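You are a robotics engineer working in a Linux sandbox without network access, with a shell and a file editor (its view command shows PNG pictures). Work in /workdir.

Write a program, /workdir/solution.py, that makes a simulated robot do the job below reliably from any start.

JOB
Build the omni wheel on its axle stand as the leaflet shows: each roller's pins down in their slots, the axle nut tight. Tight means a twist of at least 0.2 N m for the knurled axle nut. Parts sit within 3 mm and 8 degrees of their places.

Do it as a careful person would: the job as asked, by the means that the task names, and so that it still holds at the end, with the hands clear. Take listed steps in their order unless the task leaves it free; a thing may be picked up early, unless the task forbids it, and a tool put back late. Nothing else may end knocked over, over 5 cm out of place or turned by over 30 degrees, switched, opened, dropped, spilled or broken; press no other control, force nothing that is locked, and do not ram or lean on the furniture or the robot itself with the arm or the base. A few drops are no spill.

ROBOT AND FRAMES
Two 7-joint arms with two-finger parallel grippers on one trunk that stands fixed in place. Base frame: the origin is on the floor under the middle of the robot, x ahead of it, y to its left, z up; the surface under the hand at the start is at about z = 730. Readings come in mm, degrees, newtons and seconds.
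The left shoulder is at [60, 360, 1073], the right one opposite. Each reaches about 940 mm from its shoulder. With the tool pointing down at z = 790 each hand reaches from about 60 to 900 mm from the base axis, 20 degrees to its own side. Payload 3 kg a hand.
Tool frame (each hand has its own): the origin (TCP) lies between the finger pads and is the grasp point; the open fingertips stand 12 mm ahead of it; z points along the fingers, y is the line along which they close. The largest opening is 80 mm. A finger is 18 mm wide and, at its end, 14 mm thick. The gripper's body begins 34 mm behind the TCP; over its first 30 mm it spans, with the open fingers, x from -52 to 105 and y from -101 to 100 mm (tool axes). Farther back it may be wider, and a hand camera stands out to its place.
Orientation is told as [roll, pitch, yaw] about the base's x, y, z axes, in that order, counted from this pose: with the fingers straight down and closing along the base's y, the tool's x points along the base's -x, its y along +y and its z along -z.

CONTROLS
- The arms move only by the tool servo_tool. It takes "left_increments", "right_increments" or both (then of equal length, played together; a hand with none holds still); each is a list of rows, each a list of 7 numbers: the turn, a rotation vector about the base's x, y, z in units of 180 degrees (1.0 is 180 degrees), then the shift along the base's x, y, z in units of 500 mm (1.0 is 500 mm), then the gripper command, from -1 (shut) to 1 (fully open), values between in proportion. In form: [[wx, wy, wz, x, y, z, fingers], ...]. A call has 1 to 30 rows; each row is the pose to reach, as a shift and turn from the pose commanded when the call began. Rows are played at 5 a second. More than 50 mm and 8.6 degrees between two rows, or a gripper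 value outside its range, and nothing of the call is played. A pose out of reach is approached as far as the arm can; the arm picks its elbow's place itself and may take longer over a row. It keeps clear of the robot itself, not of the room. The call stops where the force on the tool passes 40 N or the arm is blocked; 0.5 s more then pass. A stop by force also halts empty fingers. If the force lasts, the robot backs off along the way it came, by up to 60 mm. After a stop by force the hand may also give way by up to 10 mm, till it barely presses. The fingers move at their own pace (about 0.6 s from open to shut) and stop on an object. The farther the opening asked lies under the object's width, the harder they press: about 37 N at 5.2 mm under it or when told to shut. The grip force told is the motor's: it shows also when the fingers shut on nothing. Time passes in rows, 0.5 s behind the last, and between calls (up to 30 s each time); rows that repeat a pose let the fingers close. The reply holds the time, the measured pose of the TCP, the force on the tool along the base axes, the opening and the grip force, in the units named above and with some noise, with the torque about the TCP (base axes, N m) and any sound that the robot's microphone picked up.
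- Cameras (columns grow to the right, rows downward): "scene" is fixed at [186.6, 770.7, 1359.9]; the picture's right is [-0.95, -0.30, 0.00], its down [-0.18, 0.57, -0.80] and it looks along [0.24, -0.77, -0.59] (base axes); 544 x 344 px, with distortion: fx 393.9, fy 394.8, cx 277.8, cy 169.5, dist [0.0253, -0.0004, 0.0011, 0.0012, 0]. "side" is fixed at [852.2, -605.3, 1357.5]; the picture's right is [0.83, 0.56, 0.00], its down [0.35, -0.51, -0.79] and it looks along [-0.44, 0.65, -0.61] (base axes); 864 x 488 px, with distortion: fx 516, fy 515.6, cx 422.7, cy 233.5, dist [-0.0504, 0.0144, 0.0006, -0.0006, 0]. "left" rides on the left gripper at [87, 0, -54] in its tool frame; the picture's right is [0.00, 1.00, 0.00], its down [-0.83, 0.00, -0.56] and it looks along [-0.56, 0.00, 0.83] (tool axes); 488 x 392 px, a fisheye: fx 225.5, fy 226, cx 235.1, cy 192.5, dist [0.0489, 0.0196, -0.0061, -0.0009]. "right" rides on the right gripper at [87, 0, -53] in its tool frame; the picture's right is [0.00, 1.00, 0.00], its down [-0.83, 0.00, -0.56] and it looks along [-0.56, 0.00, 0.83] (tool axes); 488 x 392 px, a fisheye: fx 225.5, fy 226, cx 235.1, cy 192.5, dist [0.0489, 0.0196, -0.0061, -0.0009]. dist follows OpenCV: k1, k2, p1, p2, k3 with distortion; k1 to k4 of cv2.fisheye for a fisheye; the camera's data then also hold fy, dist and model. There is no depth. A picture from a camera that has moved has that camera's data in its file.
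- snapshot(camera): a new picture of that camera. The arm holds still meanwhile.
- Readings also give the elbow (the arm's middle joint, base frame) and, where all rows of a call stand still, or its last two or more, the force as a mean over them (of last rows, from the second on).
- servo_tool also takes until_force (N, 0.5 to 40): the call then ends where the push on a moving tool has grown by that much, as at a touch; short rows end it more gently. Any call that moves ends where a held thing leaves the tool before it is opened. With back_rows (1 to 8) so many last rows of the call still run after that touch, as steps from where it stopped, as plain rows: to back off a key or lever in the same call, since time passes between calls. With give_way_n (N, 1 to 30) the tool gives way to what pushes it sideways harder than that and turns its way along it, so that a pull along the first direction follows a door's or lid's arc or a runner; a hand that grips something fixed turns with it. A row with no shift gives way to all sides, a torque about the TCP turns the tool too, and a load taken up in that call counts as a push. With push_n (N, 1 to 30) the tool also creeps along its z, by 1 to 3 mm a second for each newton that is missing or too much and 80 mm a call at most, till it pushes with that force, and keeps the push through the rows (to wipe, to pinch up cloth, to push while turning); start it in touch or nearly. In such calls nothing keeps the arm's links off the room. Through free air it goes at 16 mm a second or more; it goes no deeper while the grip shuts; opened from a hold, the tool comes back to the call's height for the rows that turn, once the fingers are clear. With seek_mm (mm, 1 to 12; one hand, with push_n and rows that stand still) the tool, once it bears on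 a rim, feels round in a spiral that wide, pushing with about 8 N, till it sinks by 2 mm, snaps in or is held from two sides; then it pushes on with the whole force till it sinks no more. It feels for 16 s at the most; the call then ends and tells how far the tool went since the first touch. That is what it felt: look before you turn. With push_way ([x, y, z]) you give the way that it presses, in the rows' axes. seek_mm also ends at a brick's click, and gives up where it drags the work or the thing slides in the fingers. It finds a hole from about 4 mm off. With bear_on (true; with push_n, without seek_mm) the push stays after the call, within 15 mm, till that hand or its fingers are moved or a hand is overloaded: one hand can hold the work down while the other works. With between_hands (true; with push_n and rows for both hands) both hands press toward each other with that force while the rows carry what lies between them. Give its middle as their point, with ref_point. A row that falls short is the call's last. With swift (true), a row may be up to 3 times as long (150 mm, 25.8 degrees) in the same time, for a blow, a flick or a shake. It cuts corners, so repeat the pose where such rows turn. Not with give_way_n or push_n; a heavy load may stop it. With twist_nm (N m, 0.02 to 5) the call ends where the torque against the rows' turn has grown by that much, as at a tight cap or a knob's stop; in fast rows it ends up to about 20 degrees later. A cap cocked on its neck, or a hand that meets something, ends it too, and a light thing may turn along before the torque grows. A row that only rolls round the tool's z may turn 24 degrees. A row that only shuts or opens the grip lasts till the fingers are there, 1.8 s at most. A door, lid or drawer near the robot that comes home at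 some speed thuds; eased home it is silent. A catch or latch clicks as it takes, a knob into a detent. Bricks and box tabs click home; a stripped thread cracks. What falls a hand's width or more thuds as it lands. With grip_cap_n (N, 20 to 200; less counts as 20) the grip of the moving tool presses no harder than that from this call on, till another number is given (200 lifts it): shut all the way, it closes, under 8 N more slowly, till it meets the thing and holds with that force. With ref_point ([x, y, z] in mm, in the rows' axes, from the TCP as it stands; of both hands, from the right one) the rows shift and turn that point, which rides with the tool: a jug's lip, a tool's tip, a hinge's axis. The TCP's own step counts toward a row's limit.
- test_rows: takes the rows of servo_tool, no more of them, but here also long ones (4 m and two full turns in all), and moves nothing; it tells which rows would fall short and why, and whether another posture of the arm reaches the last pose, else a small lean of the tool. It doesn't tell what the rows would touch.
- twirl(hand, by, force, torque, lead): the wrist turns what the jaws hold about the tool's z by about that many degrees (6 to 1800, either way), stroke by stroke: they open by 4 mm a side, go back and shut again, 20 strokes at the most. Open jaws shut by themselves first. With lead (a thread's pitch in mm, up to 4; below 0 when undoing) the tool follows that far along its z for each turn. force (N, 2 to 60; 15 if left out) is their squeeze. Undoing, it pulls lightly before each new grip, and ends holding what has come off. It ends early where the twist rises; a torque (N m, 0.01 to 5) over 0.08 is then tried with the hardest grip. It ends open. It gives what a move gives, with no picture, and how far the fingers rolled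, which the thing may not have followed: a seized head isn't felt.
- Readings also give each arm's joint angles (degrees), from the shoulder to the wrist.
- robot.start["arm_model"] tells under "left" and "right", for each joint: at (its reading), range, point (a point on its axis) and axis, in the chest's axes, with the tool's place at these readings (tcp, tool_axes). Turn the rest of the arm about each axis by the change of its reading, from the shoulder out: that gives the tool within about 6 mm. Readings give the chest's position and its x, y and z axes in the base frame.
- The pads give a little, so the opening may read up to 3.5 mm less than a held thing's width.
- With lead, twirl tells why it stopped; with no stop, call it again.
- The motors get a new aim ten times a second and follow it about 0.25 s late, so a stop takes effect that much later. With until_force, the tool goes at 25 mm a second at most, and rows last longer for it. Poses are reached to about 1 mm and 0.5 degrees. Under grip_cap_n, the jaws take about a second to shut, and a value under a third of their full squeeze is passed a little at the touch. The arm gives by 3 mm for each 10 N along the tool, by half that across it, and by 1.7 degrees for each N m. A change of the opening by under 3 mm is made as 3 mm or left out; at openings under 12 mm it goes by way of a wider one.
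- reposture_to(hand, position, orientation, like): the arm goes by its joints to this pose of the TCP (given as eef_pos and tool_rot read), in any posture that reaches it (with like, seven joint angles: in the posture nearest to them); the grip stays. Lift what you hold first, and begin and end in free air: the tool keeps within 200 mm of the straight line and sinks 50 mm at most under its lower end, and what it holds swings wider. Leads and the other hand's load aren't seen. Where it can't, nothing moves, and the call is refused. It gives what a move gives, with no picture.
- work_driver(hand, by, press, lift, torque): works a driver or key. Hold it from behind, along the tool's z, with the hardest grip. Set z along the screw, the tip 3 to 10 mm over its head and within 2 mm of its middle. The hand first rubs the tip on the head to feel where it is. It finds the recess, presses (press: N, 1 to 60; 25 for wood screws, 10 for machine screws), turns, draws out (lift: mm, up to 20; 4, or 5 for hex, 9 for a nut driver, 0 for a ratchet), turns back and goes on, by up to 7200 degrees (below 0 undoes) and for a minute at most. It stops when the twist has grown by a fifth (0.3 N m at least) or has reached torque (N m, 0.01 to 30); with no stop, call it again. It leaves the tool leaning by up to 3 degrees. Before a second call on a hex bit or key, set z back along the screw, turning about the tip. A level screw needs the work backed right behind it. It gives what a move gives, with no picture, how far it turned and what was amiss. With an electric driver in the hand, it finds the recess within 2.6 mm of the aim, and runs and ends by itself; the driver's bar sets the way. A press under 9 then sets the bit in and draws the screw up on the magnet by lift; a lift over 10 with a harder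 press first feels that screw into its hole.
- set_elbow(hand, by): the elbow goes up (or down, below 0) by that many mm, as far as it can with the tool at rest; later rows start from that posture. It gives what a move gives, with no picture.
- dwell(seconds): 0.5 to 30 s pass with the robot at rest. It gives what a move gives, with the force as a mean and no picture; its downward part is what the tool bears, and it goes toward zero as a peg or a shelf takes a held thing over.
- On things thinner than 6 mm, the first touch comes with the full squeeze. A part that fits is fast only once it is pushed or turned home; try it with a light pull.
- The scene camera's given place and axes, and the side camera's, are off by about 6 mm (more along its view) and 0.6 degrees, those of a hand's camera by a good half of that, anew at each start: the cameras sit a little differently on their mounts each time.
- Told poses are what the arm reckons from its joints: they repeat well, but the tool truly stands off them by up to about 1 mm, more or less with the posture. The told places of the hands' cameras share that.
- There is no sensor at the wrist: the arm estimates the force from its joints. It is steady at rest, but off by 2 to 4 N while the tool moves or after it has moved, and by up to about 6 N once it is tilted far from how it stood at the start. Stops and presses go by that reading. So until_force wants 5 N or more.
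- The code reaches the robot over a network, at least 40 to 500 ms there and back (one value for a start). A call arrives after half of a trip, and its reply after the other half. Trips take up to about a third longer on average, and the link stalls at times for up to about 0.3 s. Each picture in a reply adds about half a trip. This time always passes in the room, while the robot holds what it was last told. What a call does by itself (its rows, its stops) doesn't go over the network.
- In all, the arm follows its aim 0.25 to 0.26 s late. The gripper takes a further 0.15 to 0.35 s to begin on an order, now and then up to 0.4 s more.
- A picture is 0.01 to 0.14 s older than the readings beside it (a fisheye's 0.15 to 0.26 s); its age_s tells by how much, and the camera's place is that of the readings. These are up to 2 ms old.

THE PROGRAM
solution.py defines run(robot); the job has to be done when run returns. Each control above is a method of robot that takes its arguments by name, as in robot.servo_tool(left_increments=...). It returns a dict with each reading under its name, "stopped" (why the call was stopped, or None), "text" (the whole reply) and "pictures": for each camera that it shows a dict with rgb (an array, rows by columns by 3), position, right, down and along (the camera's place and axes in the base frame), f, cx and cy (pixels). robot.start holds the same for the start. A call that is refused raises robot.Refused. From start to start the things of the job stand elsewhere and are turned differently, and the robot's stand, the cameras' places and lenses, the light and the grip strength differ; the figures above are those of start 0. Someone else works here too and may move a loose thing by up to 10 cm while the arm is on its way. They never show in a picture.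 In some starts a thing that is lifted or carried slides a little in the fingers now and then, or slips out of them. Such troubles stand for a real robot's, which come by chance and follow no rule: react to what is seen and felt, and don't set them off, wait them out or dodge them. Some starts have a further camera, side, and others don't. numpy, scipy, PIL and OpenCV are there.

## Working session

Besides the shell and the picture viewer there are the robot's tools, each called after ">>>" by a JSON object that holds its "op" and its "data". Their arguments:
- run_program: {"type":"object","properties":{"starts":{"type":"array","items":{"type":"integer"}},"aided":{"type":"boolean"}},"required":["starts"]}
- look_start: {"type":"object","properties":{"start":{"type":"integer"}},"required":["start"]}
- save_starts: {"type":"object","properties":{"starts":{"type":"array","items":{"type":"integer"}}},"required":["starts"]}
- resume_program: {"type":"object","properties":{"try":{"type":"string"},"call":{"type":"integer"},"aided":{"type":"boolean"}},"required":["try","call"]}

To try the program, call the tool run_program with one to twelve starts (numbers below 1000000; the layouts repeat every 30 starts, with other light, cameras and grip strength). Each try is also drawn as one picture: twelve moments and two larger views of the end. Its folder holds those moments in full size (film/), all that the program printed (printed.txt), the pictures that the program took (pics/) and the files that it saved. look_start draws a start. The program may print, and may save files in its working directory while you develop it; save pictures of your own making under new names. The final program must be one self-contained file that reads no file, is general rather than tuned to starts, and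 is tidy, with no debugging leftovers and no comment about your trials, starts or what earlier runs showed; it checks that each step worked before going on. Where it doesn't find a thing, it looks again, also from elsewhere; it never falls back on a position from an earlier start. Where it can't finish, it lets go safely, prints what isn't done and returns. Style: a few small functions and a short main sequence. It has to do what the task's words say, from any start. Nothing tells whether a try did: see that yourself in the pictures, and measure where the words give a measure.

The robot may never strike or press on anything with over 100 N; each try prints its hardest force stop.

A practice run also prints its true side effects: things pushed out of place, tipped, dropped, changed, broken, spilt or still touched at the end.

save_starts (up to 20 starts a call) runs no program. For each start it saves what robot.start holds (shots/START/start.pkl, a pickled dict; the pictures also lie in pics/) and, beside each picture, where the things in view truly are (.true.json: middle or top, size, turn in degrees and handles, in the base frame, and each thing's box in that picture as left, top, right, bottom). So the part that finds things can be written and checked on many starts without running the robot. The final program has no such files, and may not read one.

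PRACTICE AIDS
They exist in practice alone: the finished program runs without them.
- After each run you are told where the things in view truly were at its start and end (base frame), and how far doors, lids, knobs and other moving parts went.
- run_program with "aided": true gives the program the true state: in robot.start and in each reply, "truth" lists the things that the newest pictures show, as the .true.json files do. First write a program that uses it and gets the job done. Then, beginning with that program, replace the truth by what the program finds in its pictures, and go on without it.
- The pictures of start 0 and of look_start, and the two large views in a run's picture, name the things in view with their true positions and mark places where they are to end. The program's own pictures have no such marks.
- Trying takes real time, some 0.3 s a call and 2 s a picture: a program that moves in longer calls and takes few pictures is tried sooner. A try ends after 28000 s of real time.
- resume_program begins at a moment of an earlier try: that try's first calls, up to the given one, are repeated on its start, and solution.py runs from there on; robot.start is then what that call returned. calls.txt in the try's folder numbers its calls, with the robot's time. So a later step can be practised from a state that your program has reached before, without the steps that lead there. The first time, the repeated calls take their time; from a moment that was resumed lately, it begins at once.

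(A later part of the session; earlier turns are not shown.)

View /workdir/v/p0.jpg

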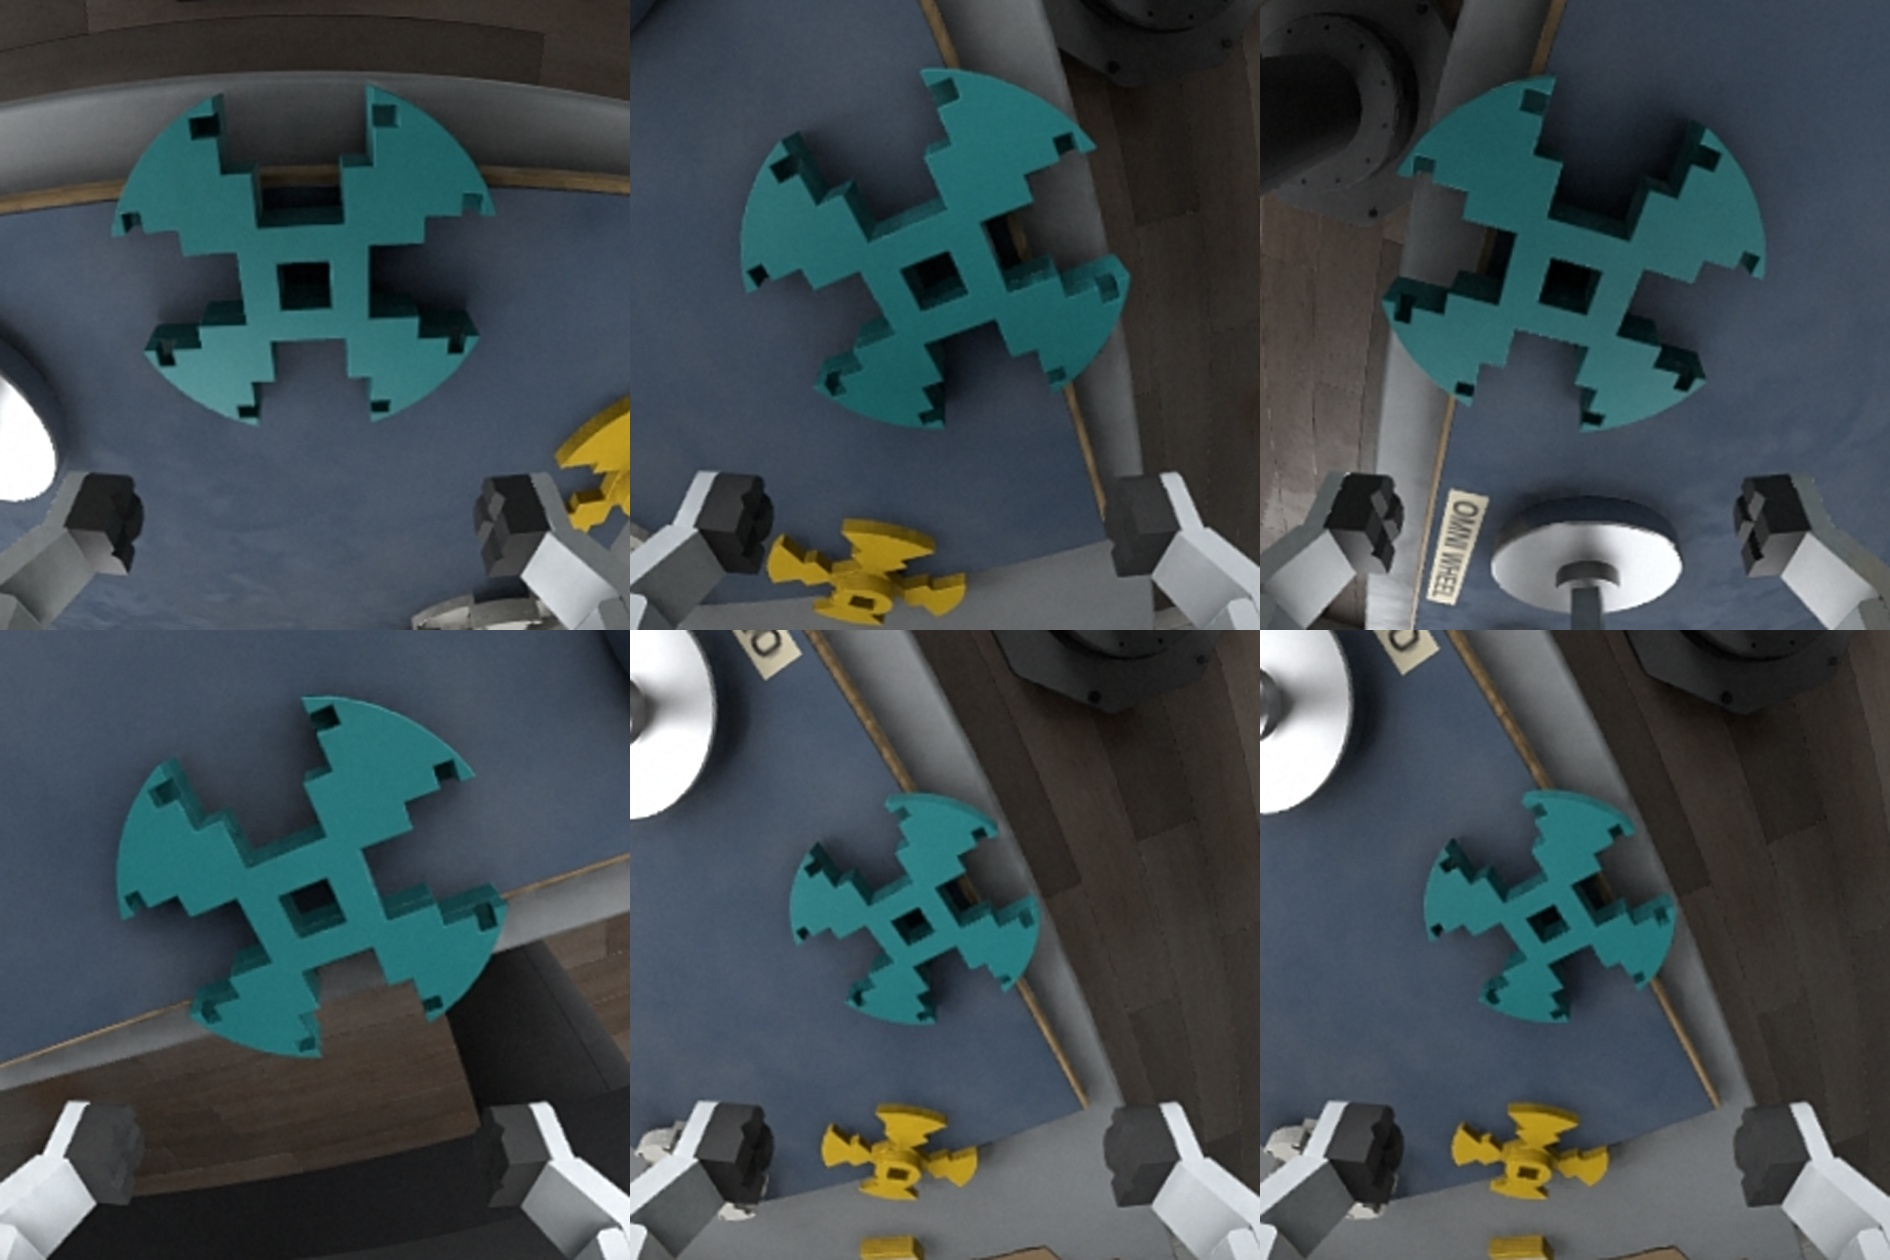

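View /workdir/v/p1.jpg

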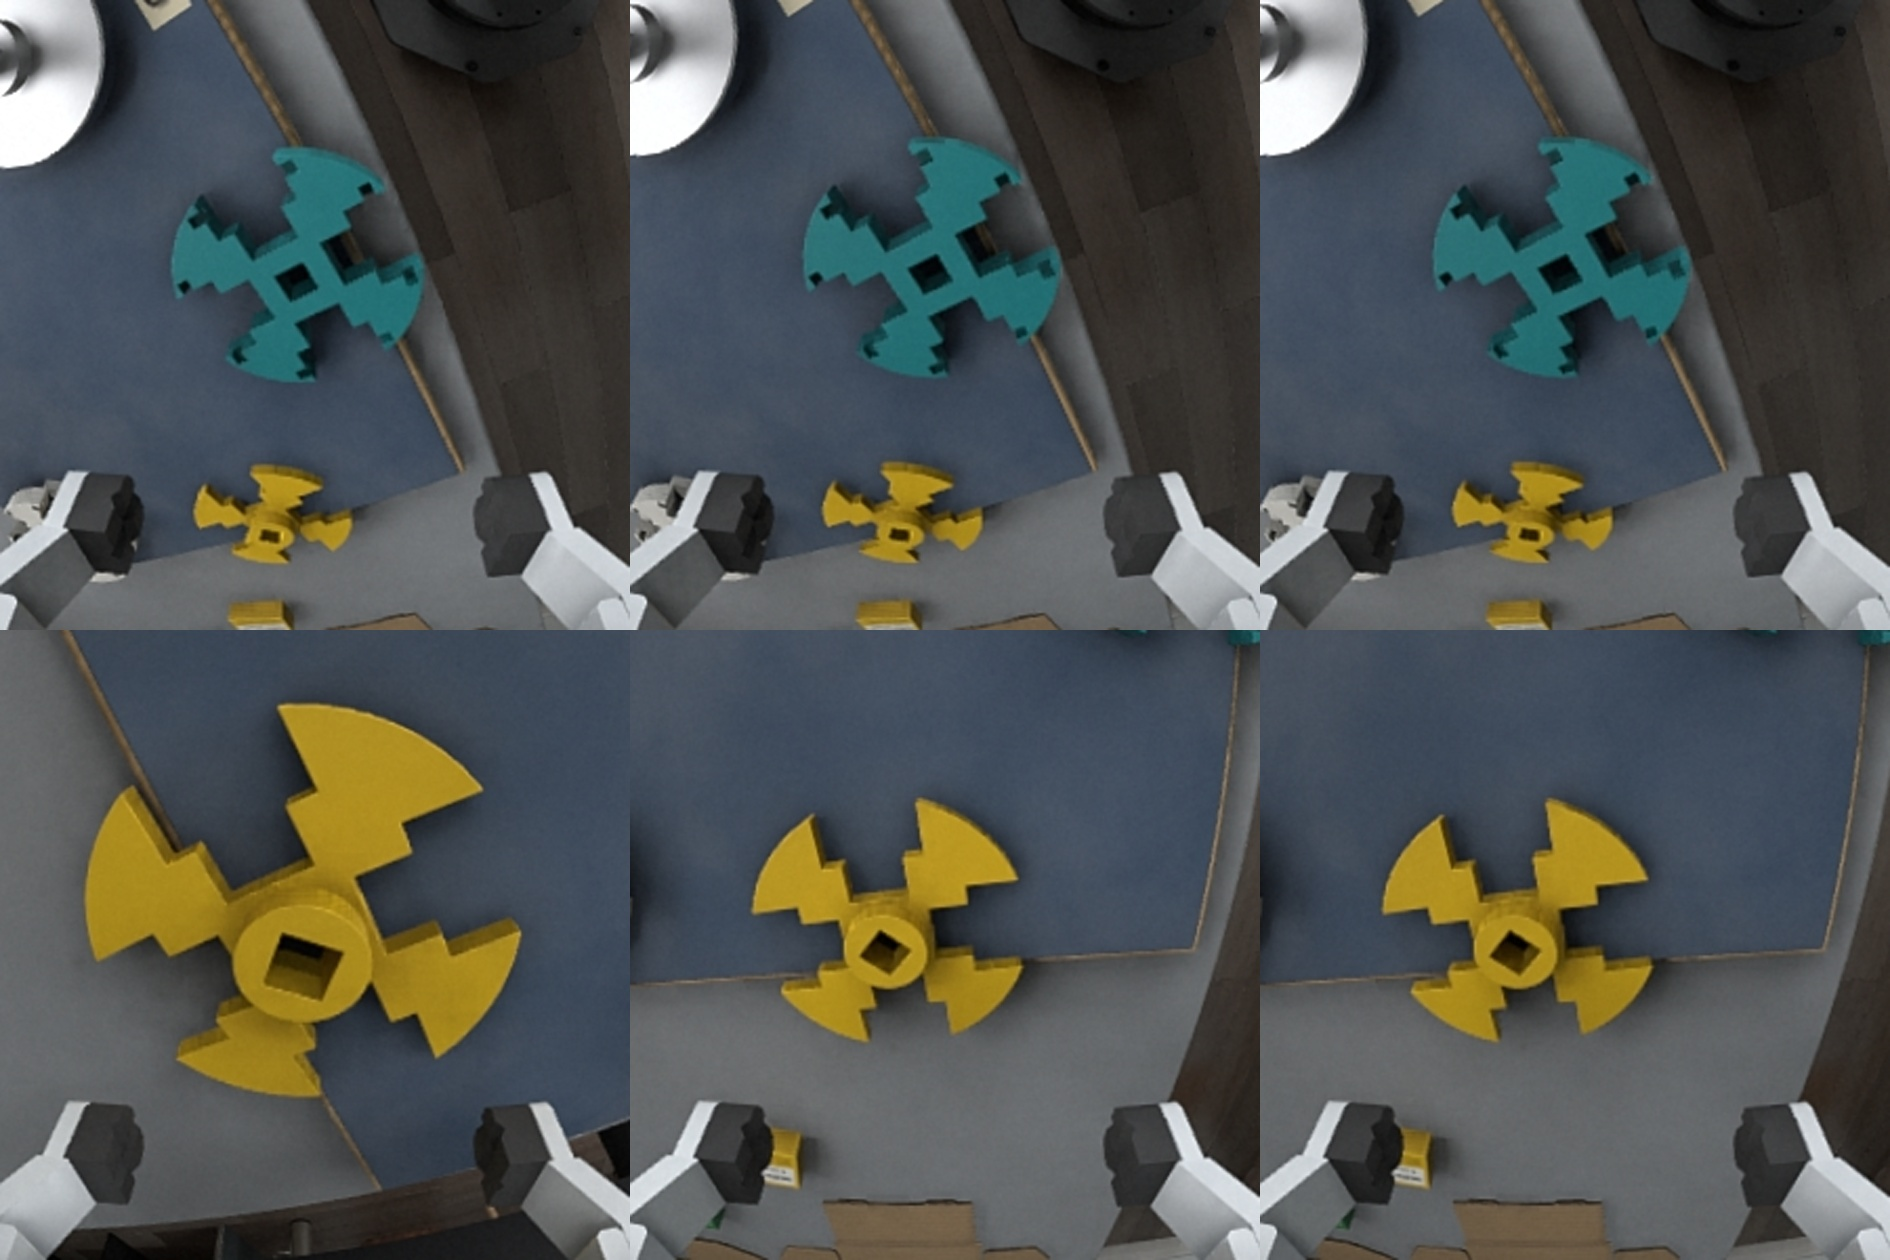

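View /workdir/v/p2.jpg

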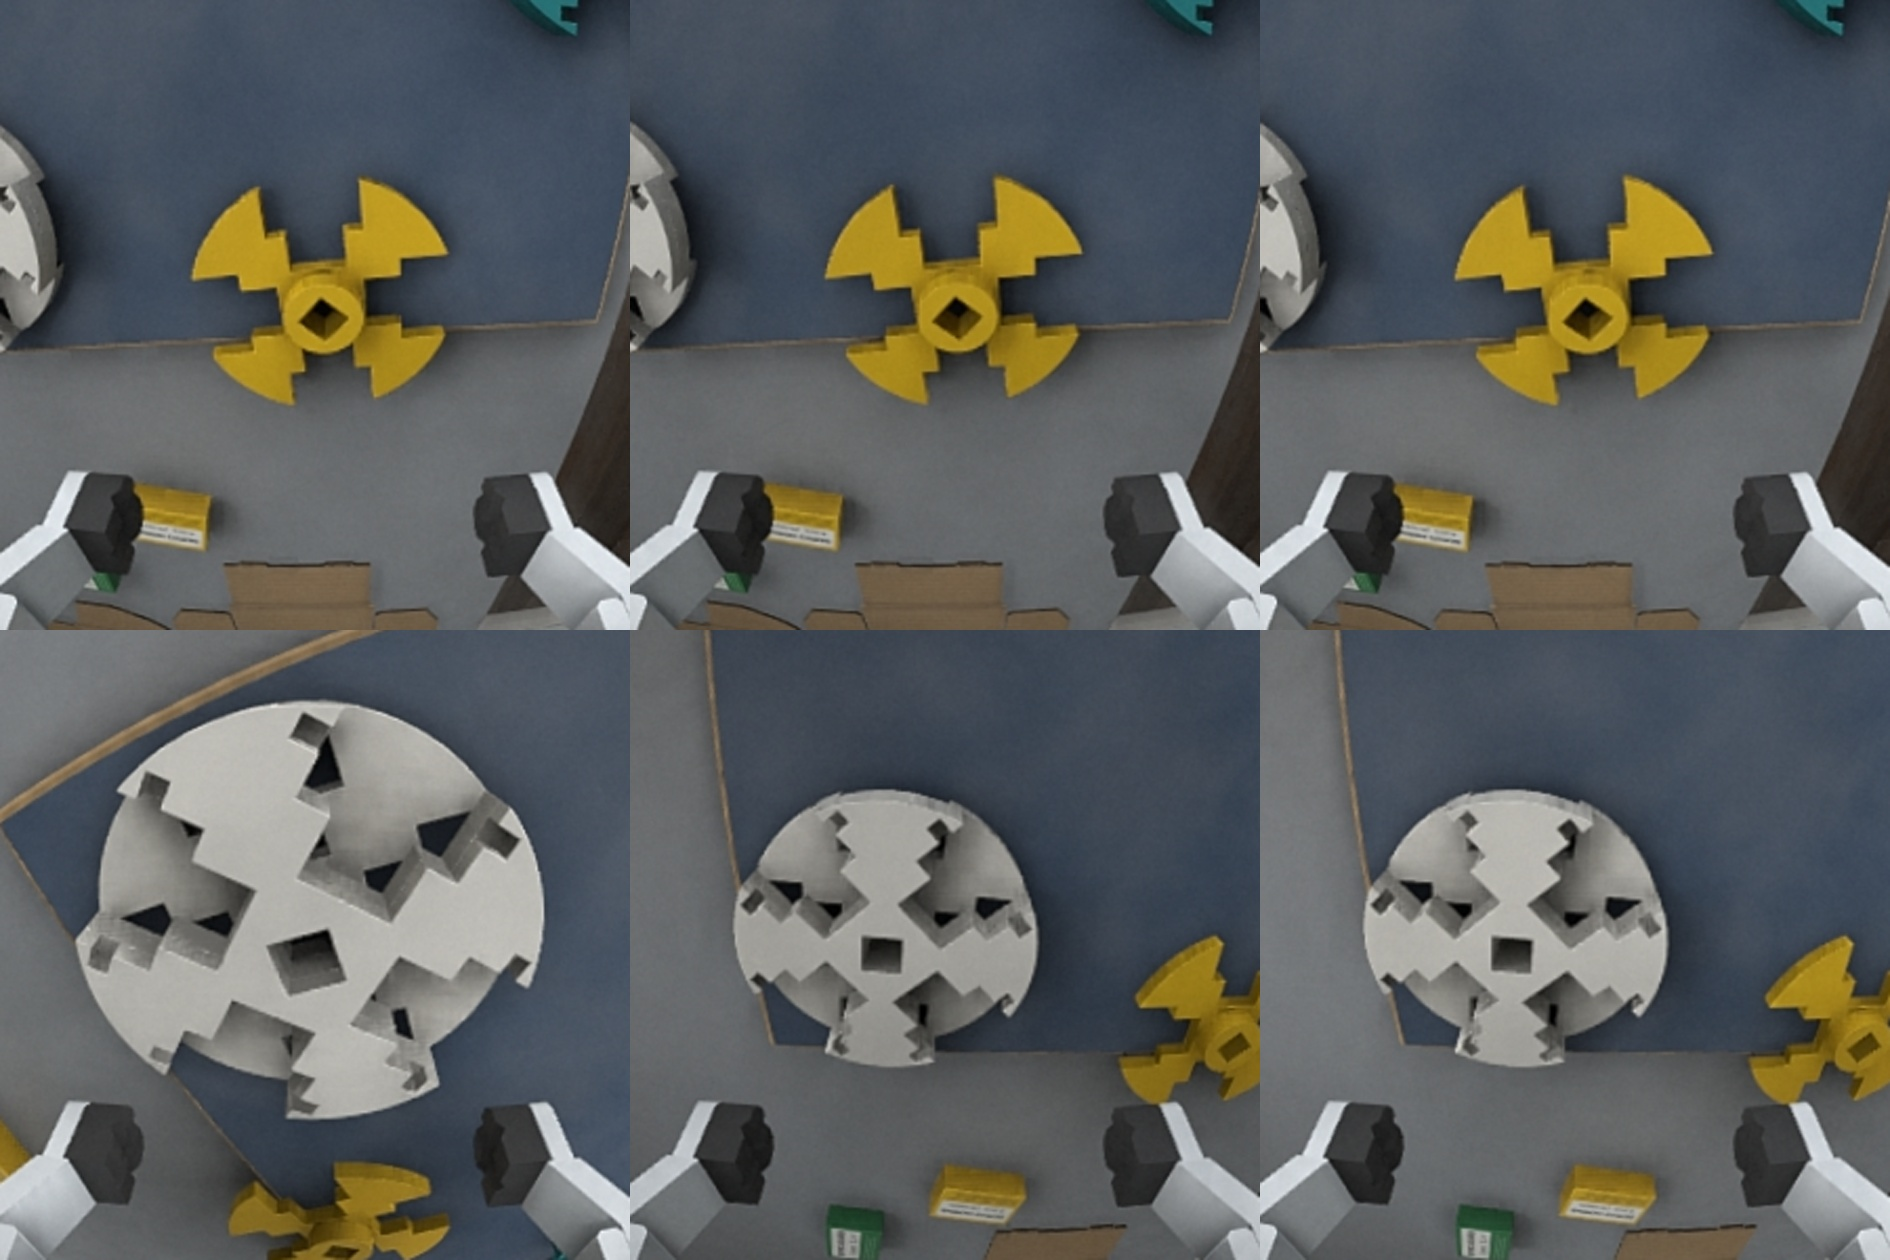

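View /workdir/v/p3.jpg

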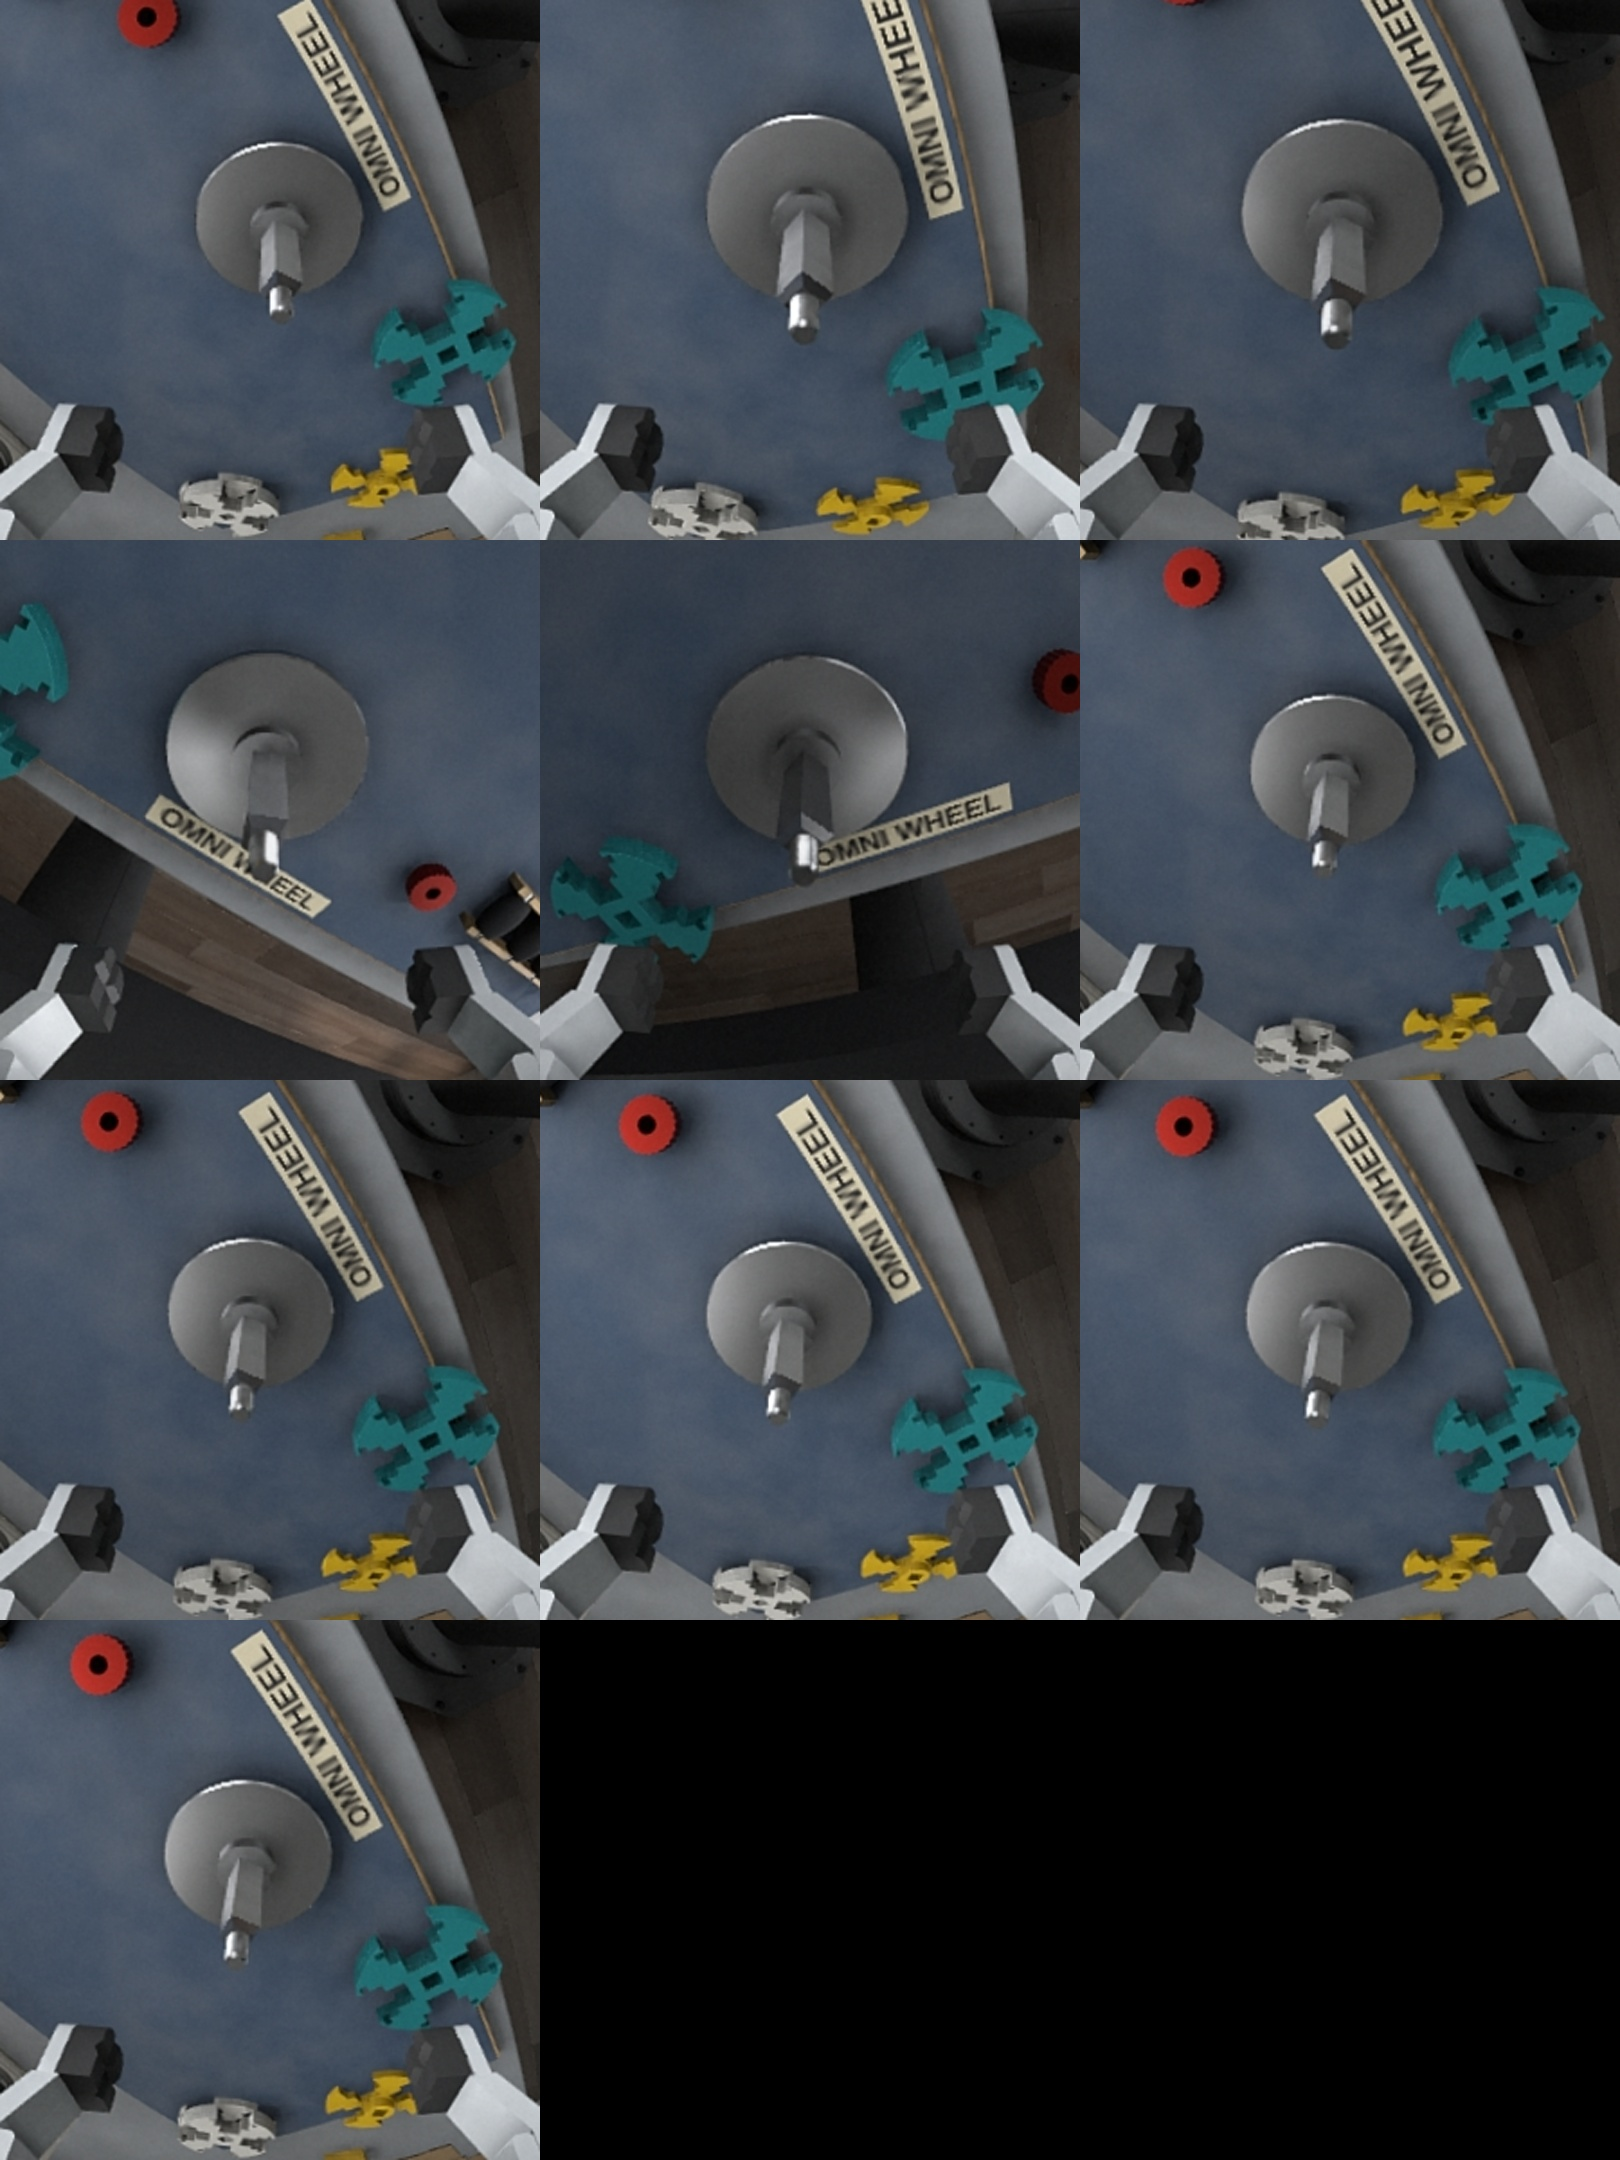

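View /workdir/v/p4.jpg

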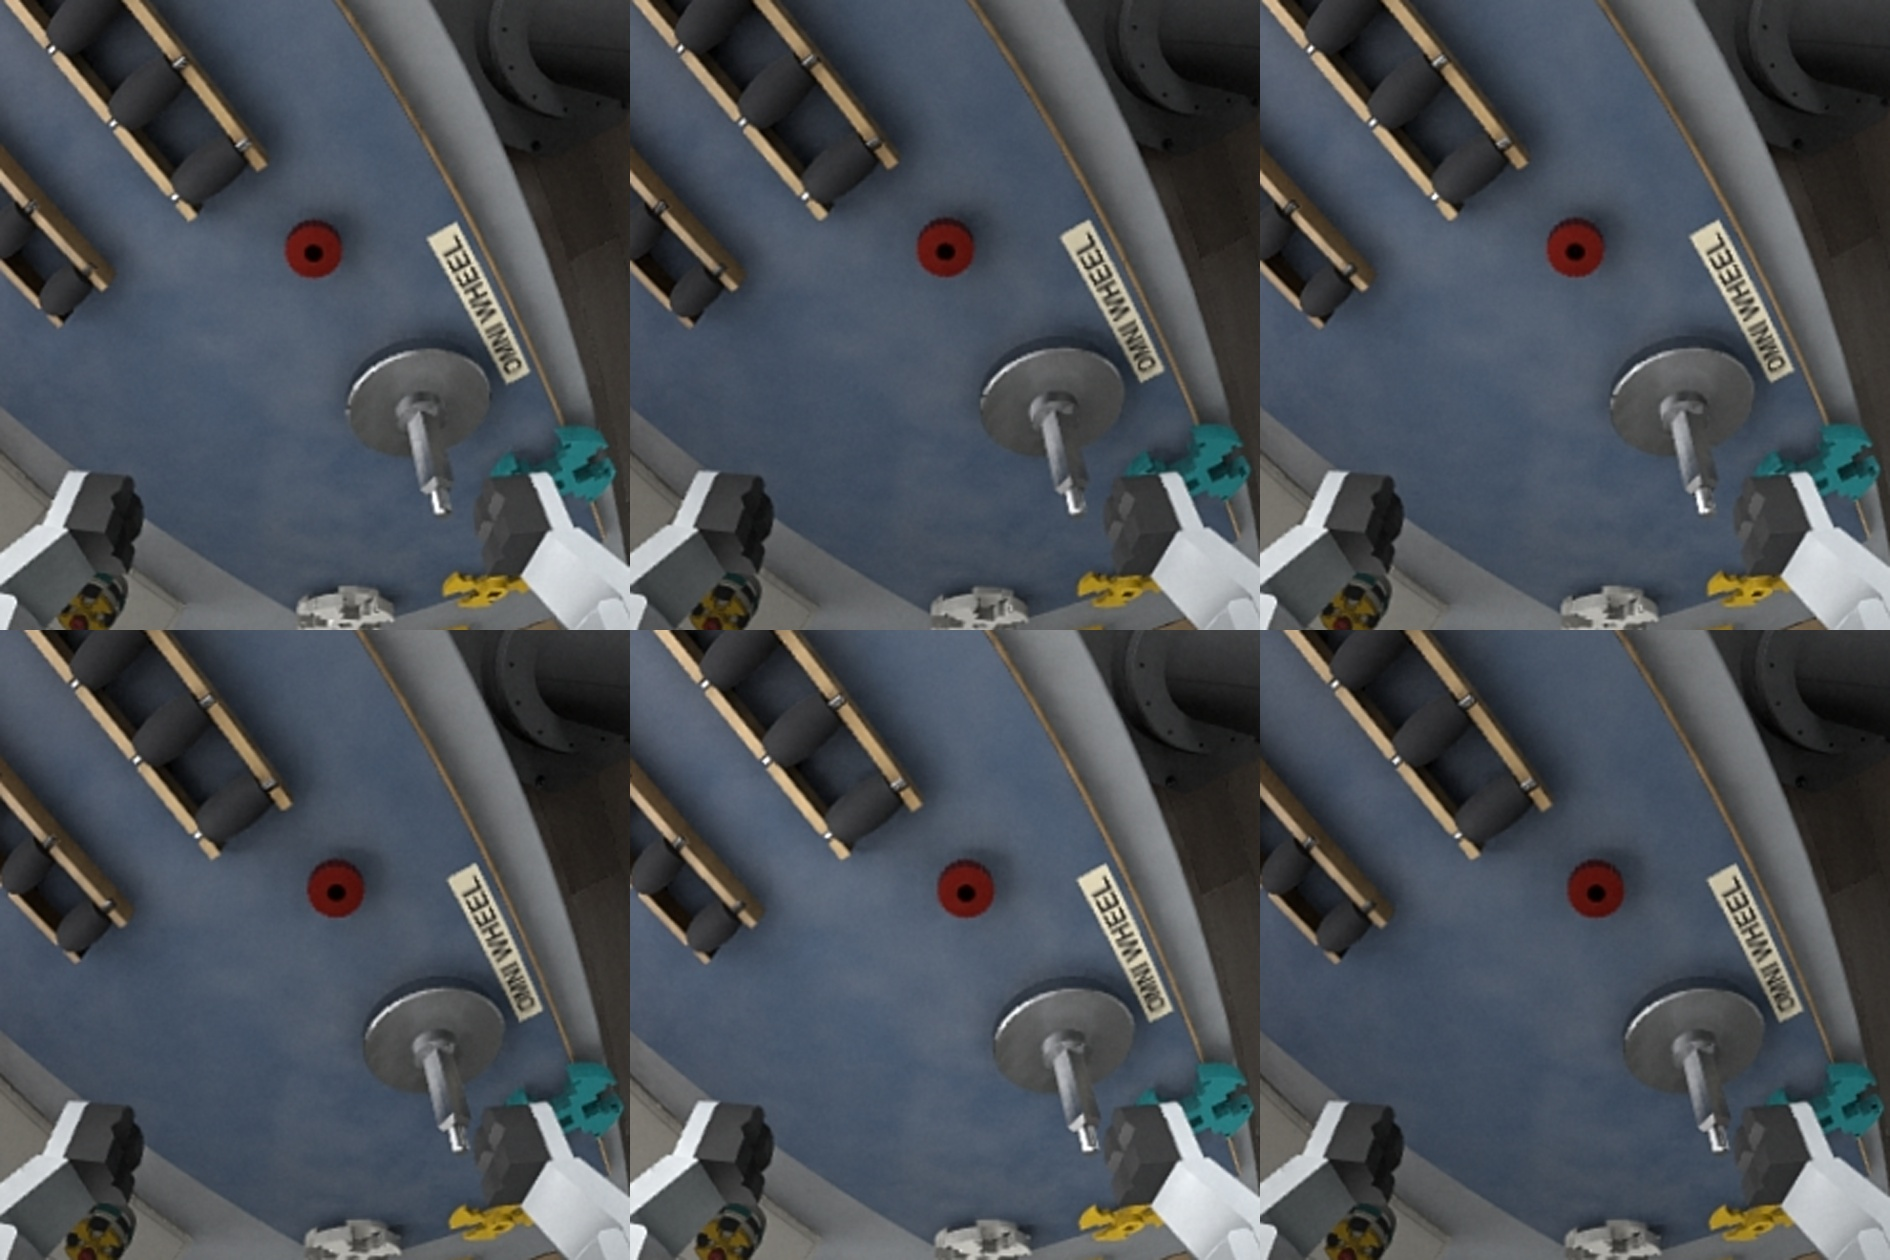

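```bash
cd /workdir; head -c 600 runs/005_start6/printed.txt; cat > base.py <<'E'
import numpy as np, cv2, pickle
from scipy.spatial.transform import Rotation as Rot
R0=np.diag([-1.,1,-1])
def ori(yaw=0,pitch=0,roll=0): return Rot.from_euler('xyz',[roll,pitch,yaw],degrees=True).as_matrix()@R0
class Arm:
    def __init__(s,robot,name):
        s.r=robot;s.n=name;s.last=robot.start;s.g=1. if robot.start[name+'_finger_gap']>75 else -1.; s.yaw=0
    @property
    def p(s): return np.array(s.last[s.n+'_eef_pos'],float)
    @property
    def e(s):
        r,p,y=s.last[s.n+'_tool_rot']; y=(y-s.yaw+180)%360-180+s.yaw
        return np.array([y,p,r])
    @property
    def R(s): return ori(*s.e)
    @property
    def F(s): return np.array(s.last[s.n+'_ft_force'],float)
    @property
    def gap(s): return s.last[s.n+'_finger_gap']
    def st(s): return f"p {s.p} e {s.e.round(1)} F {s.F} T {s.last[s.n+'_torque']} gap {s.gap} gf {s.last[s.n+'_grasp_force']} t {s.last['time_s']}"
    def move(s,p=None,e=None,gap=None,step=45,hold=0,astep=7.5,**kw):
        d=np.zeros(3) if p is None else np.array(p,float)-s.p
        e0=s.e; de=np.zeros(3) if e is None else np.array((list(np.atleast_1d(e))+[0,0])[:3],float)-e0
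        if gap is not None: s.g=gap/40-1
        n=max(1,int(np.ceil(max(np.linalg.norm(d)/step,np.linalg.norm(de)/astep))))
        if n>30-hold:
            s.move(s.p+d/2,e0+de/2,None,step,0,astep,**kw); return s.move(p,e,None,step,hold,astep,**kw)
        rows=[[*(Rot.from_matrix(ori(*(e0+de*k/n))@s.R.T).as_rotvec()/np.pi),*(d*k/n/500),s.g] for k in list(range(1,n+1))+[n]*hold]
        s.last=s.r.servo_tool(**{s.n+'_increments':[[float(x) for x in r] for r in rows]},**kw)
        s.yaw=e0[0]+de[0]/2; s.yaw=s.e[0]
        if s.last['stopped']: print('stopped',s.last['stopped'])
        return s.last
    def snap(s):
        s.last=s.r.snapshot(camera=s.n)
        return s.last['pictures'][s.n]
    def view(s,target,dist,e):
        R=ori(*e)
        al=R@np.array([-.5635,0,.8261]); c=np.array(target,float)-dist*al
        s.move(c-R@np.array([87,0,-53.]),e,hold=1)
E
cat base.py > solution.py; cat >> solution.py <<'E'
def run(robot):
    L=Arm(robot,'left');R=Arm(robot,'right')
    T={t['name']:t for t in robot.start['truth'][::-1]}
    D=[]
    def shot(a,name):
        D.append(dict(name=name,pic=a.snap(),p=a.p,R=a.R,t=T[name],gap=a.gap))
    R.move([450,-420,1050])
    for n in ['roller carrier','spoked cover','double carrier','axle stand','knurled axle nut','rubber roller']:
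        t=T[n];c=np.array(t['centre']);c[2]=t['foot_top_z'][1]
        L.move([*L.p[:2],900],0); L.move([c[0],c[1],900])
        ys=[70,0,-70,-140] if n not in('knurled axle nut','rubber roller') else [0,-90]
        if n=='roller carrier': ys=[0,-135]
        for y in ys:
            Rr=ori(y)
            h=18
            L.move(c-Rr@np.array([35 if n!='axle stand' else 20,0,h]),y,hold=1); shot(L,n)
        L.move([c[0],c[1],900],0)
        if n=='axle stand':
            L.move(c+[0,0,60],0);L.move(c+[0,0,-20],0,hold=1); shot(L,n)
            L.move(c+[0,0,-20],-60,hold=1); shot(L,n)
            L.move(c+[0,0,-20],-105,hold=1); shot(L,n)
            L.move(c+[0,0,-15],(30,-30),hold=1); shot(L,n)
            L.move(c+[20,-5,5],(-15,-35),hold=1); shot(L,n)
            L.move(c+[0,0,60],0)
        elif n in('spoked cover','double carrier','roller carrier'):
            y=0 if n=='roller carrier' else -60
            L.move(c+[0,0,100],y)
            L.move(c+ori(y)@[-10,0,-40],(y,-30),hold=1); shot(L,n)
            L.move(c+[0,0,100],y)
        elif n=='rubber roller':
            L.move(c+[85,0,18],0,hold=1); shot(L,n)
    L.move([560,80,800],0)
    for g in (0,20,30,50):
        L.move(gap=g,hold=2); print(L.st()); shot(L,n)
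    for tgt,y in (([540,60,790],20),([540.5,60,790],20),([541,60,790],20),([540,60,790],20),([540,61,789],21),([540,60,800],20)):
        for k in range(3):
            L.move(tgt,y); print(tgt,y,L.st())
    print(L.last['text'])
    print(robot.test_rows(left_increments=[[0,0,0,0,-1,0,1]])['text'])
    pickle.dump(D,open('views.pkl','wb'))
E
```

```text
(no output)
```

>>> {"op": "run_program", "data": {"starts": [6], "aided": true}}

```text
start 6: the program crashed; ended at 7 s after 5 calls; force stops 0; side effects: none; picture: runs/006_start6/film.png
truly, at the start (base frame, mm): axle stand middle [437.0, 3.0, 785.0], turned 120.0 degrees; roller carrier middle [383.0, 133.0, 749.0], turned 3.0 degrees; double carrier middle [620.0, 236.0, 752.0], turned 178.0 degrees; spoked cover middle [475.0, 275.0, 750.0], turned 50.0 degrees; rubber roller middle [453.0, -167.0, 753.0], turned -88.0 degrees; rubber roller middle [455.0, -209.0, 753.0], turned -88.0 degrees; rubber roller middle [456.0, -251.0, 753.0], turned -88.0 degrees; rubber roller middle [457.0, -293.0, 753.0], turned -88.0 degrees; rubber roller middle [553.0, -164.0, 753.0], turned -88.0 degrees; rubber roller middle [555.0, -206.0, 753.0], turned -88.0 degrees; rubber roller middle [556.0, -248.0, 753.0], turned -88.0 degrees; rubber roller middle [557.0, -290.0, 753.0], turned -88.0 degrees; knurled axle nut middle [437.0, -111.0, 749.0], turned 150.0 degrees; blue project board middle [524.0, -24.0, 743.0], turned -88.0 degrees; omni wheel leaflet middle [849.0, -51.0, 863.0], turned -99.0 degrees; servo horn pack middle [570.0, 420.0, 738.0], turned -12.0 degrees
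truly, at the end (base frame, mm): axle stand middle [437.0, 3.0, 785.0], turned 120.0 degrees; roller carrier middle [383.0, 133.0, 749.0], turned 3.0 degrees; double carrier middle [620.0, 236.0, 752.0], turned 178.0 degrees; spoked cover middle [475.0, 275.0, 750.0], turned 50.0 degrees; rubber roller middle [453.0, -167.0, 753.0], turned -88.0 degrees; rubber roller middle [455.0, -209.0, 753.0], turned -88.0 degrees; rubber roller middle [456.0, -251.0, 753.0], turned -88.0 degrees; rubber roller middle [457.0, -293.0, 753.0], turned -88.0 degrees; rubber roller middle [553.0, -164.0, 753.0], turned -88.0 degrees; rubber roller middle [555.0, -206.0, 753.0], turned -88.0 degrees; rubber roller middle [556.0, -248.0, 753.0], turned -88.0 degrees; rubber roller middle [557.0, -290.0, 753.0], turned -88.0 degrees; knurled axle nut middle [437.0, -111.0, 749.0], turned 150.0 degrees; blue project board middle [524.0, -24.0, 743.0], turned -88.0 degrees; servo horn pack middle [570.0, 420.0, 738.0], turned -12.0 degrees; brown mailer right inner wall middle [497.0, 516.0, 731.0], turned to 0.0 degrees (shut 90.0, open 0.0)
truly, parts that move: brown mailer right inner wall turns from 90 (shut) to 0 (open) degrees: 0 at the start, 0 to 0 on the way, 0 at the end
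Traceback (most recent call last):
  File "solution.py", line 55, in run
    L.move(c-Rr@np.array([35 if n!='axle stand' else 20,0,h]),y,hold=1); shot(L,n)
                                                                         ~~~~^^^^^
  File "solution.py", line 45, in shot
    D.append(dict(name=name,pic=a.snap(),p=a.p,R=a.R,t=T[name],gap=a.gap))
                                           ^^^
  File "solution.py", line 9, in p
    def p(s): return np.array(s.last[s.n+'_eef_pos'],float)
                              ~~~~~~^^^^^^^^^^^^^^^^
KeyError: 'left_eef_pos'
```

```bash
cd /workdir; for f in base.py solution.py; do python3 - $f <<'E'
import sys
f=sys.argv[1];s=open(f).read()
s=s.replace("""        s.last=s.r.snapshot(camera=s.n)
        return s.last['pictures'][s.n]""","""        r=s.r.snapshot(camera=s.n); s.truth=r.get('truth')
        return r['pictures'][s.n]""")
open(f,'w').write(s)
E
done
```

```text
(no output)
```

>>> {"op": "run_program", "data": {"starts": [6], "aided": true}}

```text
start 6: the program ran to its end; ended at 181 s after 109 calls; force stops 0; side effects: none; picture: runs/007_start6/film.png
truly, at the start (base frame, mm): axle stand middle [437.0, 3.0, 785.0], turned 120.0 degrees; roller carrier middle [383.0, 133.0, 749.0], turned 3.0 degrees; double carrier middle [620.0, 236.0, 752.0], turned 178.0 degrees; spoked cover middle [475.0, 275.0, 750.0], turned 50.0 degrees; rubber roller middle [453.0, -167.0, 753.0], turned -88.0 degrees; rubber roller middle [455.0, -209.0, 753.0], turned -88.0 degrees; rubber roller middle [456.0, -251.0, 753.0], turned -88.0 degrees; rubber roller middle [457.0, -293.0, 753.0], turned -88.0 degrees; rubber roller middle [553.0, -164.0, 753.0], turned -88.0 degrees; rubber roller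 middle [555.0, -206.0, 753.0], turned -88.0 degrees; rubber roller middle [556.0, -248.0, 753.0], turned -88.0 degrees; rubber roller middle [557.0, -290.0, 753.0], turned -88.0 degrees; knurled axle nut middle [437.0, -111.0, 749.0], turned 150.0 degrees; blue project board middle [524.0, -24.0, 743.0], turned -88.0 degrees; omni wheel leaflet middle [849.0, -51.0, 863.0], turned -99.0 degrees; servo horn pack middle [570.0, 420.0, 738.0], turned -12.0 degrees
truly, at the end (base frame, mm): axle stand middle [437.0, 3.0, 785.0], turned 120.0 degrees; roller carrier middle [383.0, 133.0, 749.0], turned 3.0 degrees; double carrier middle [620.0, 236.0, 752.0], turned 178.0 degrees; spoked cover middle [475.0, 275.0, 750.0], turned 50.0 degrees; rubber roller middle [453.0, -167.0, 753.0], turned -88.0 degrees; rubber roller middle [455.0, -209.0, 753.0], turned -88.0 degrees; rubber roller middle [456.0, -251.0, 753.0], turned -88.0 degrees; rubber roller middle [457.0, -293.0, 753.0], turned -88.0 degrees; rubber roller middle [553.0, -164.0, 753.0], turned -88.0 degrees; rubber roller middle [555.0, -206.0, 753.0], turned -88.0 degrees; rubber roller middle [556.0, -248.0, 753.0], turned -88.0 degrees; rubber roller middle [557.0, -290.0, 753.0], turned -88.0 degrees; knurled axle nut middle [437.0, -111.0, 749.0], turned 150.0 degrees; blue project board middle [524.0, -24.0, 743.0], turned -88.0 degrees; omni wheel leaflet middle [849.0, -51.0, 863.0], turned -99.0 degrees; servo horn pack middle [570.0, 420.0, 738.0], turned -12.0 degrees
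truly, parts that move: brown mailer right inner wall turns from 90 (shut) to 0 (open) degrees: 0 at the start, 0 to 0 on the way, 0 at the end
68.0
[540.5, 60, 790] 20 p [540.   59.8 791. ] e [20.1  0.   0.1] F [0.6 0.6 0.9] T [-0.03, 0.06, -0.1] gap 49.9 gf 0.0 t 168.9
[541, 60, 790] 20 p [540.9  60.2 789.6] e [20.1  0.  -0.4] F [ 0.7  0.6 -0.3] T [0.07, 0.2, -0.13] gap 49.9 gf 0.0 t 170.0
[541, 60, 790] 20 p [541.1  59.7 789.3] e [20.1  0.   0.2] F [1.7 1.2 0.1] T [-0.04, 0.27, -0.24] gap 49.9 gf 0.1 t 170.9
[541, 60, 790] 20 p [541.2  59.6 790.6] e [20.1  0.   0.2] F [ 0.9  0.6 -1. ] T [-0.01, 0.12, -0.04] gap 49.9 gf 0.2 t 171.9
[540, 60, 790] 20 p [539.2  60.7 790.3] e [19.6  0.  -0.3] F [ 1.5 -1.  -1.3] T [0.15, 0.17, -0.03] gap 49.9 gf 0.1 t 172.9
[540, 60, 790] 20 p [540.8  59.5 789. ] e [20.1  0.1  0.2] F [ 1.5 -0.5 -1.4] T [0.08, 0.09, -0.22] gap 49.9 gf 0.2 t 173.9
[540, 60, 790] 20 p [539.8  60.5 790.9] e [20.1  0.   0.1] F [ 1.9 -0.8 -0.9] T [0.07, 0.2, 0.06] gap 49.9 gf 0.1 t 174.8
[540, 61, 789] 21 p [540.3  60.8 788.3] e [21.1  0.1 -0.3] F [ 1.1 -1.5 -2.7] T [0.21, 0.1, -0.13] gap 49.9 gf 0.1 t 175.8
[540, 61, 789] 21 p [539.9  60.7 789.8] e [21.1 -0.5  0.2] F [ 1.4  1.3 -2.3] T [-0.1, 0.14, -0.06] gap 49.9 gf 0.0 t 177.0
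[540, 61, 789] 21 p [539.8  60.4 788.8] e [21.1  0.1  0.2] F [-0.1 -0.9 -1.4] T [0.17, 0.1, -0.13] gap 49.9 gf 0.1 t 177.9
[540, 60, 800] 20 p [540.1  60.6 799.8] e [19.7  0.  -0.2] F [ 1.  -2.2  0. ] T [0.25, 0.15, -0.08] gap 49.9 gf 0.0 t 179.1
[540, 60, 800] 20 p [540.1  60.7 799.6] e [19.7  0.  -0.1] F [ 0.9 -2.1 -0.3] T [0.24, 0.13, -0.07] gap 49.9 gf 0.1 t 180.0
[540, 60, 800] 20 p [539.8  59.4 800.6] e [20.2  0.  -0.1] F [ 0.2  0.2 -1.2] T [-0.06, 0.01, -0.15] gap 49.9 gf 0.1 t 181.0
time_s: 181.0
left_eef_pos: [539.8, 59.4, 800.6]
left_tool_rot: [-0.1, 0.0, 20.2]
left_ft_force: [0.2, 0.2, -1.2]
left_torque: [-0.06, 0.01, -0.15]
left_finger_gap: 49.9
left_grasp_force: 0.1
left_joint angles: [34.6, 29.2, -2.3, 123.1, 2.7, 27.7, 50.3]
left_elbow: [248.1, 234.1, 1308.9]
right_eef_pos: [450.0, -420.0, 1050.1]
right_tool_rot: [-0.1, 0.0, 0.1]
right_ft_force: [-0.3, -0.4, 1.3]
right_torque: [0.09, -0.05, 0.13]
right_finger_gap: 80.0
right_grasp_force: 0.0
right_joint angles: [-2.8, -25.7, -5.7, 148.0, -3.0, 57.6, -6.4]
right_elbow: [-3.1, -365.1, 1392.9]
left joints allow a turn about the tool's z of: [300.0, -100.0]
chest position: [0.2, -0.1, 1073.0]
chest axes: [[1.0, 0.0, 0.0], [0.0, 1.0, 0.0], [0.0, 0.0, 1.0]]
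left hand would fall short: row 1 (row 1: the arm is stretched; short by 155.0 mm and 0.0 degrees; no clear posture reaches the last pose from here)
```

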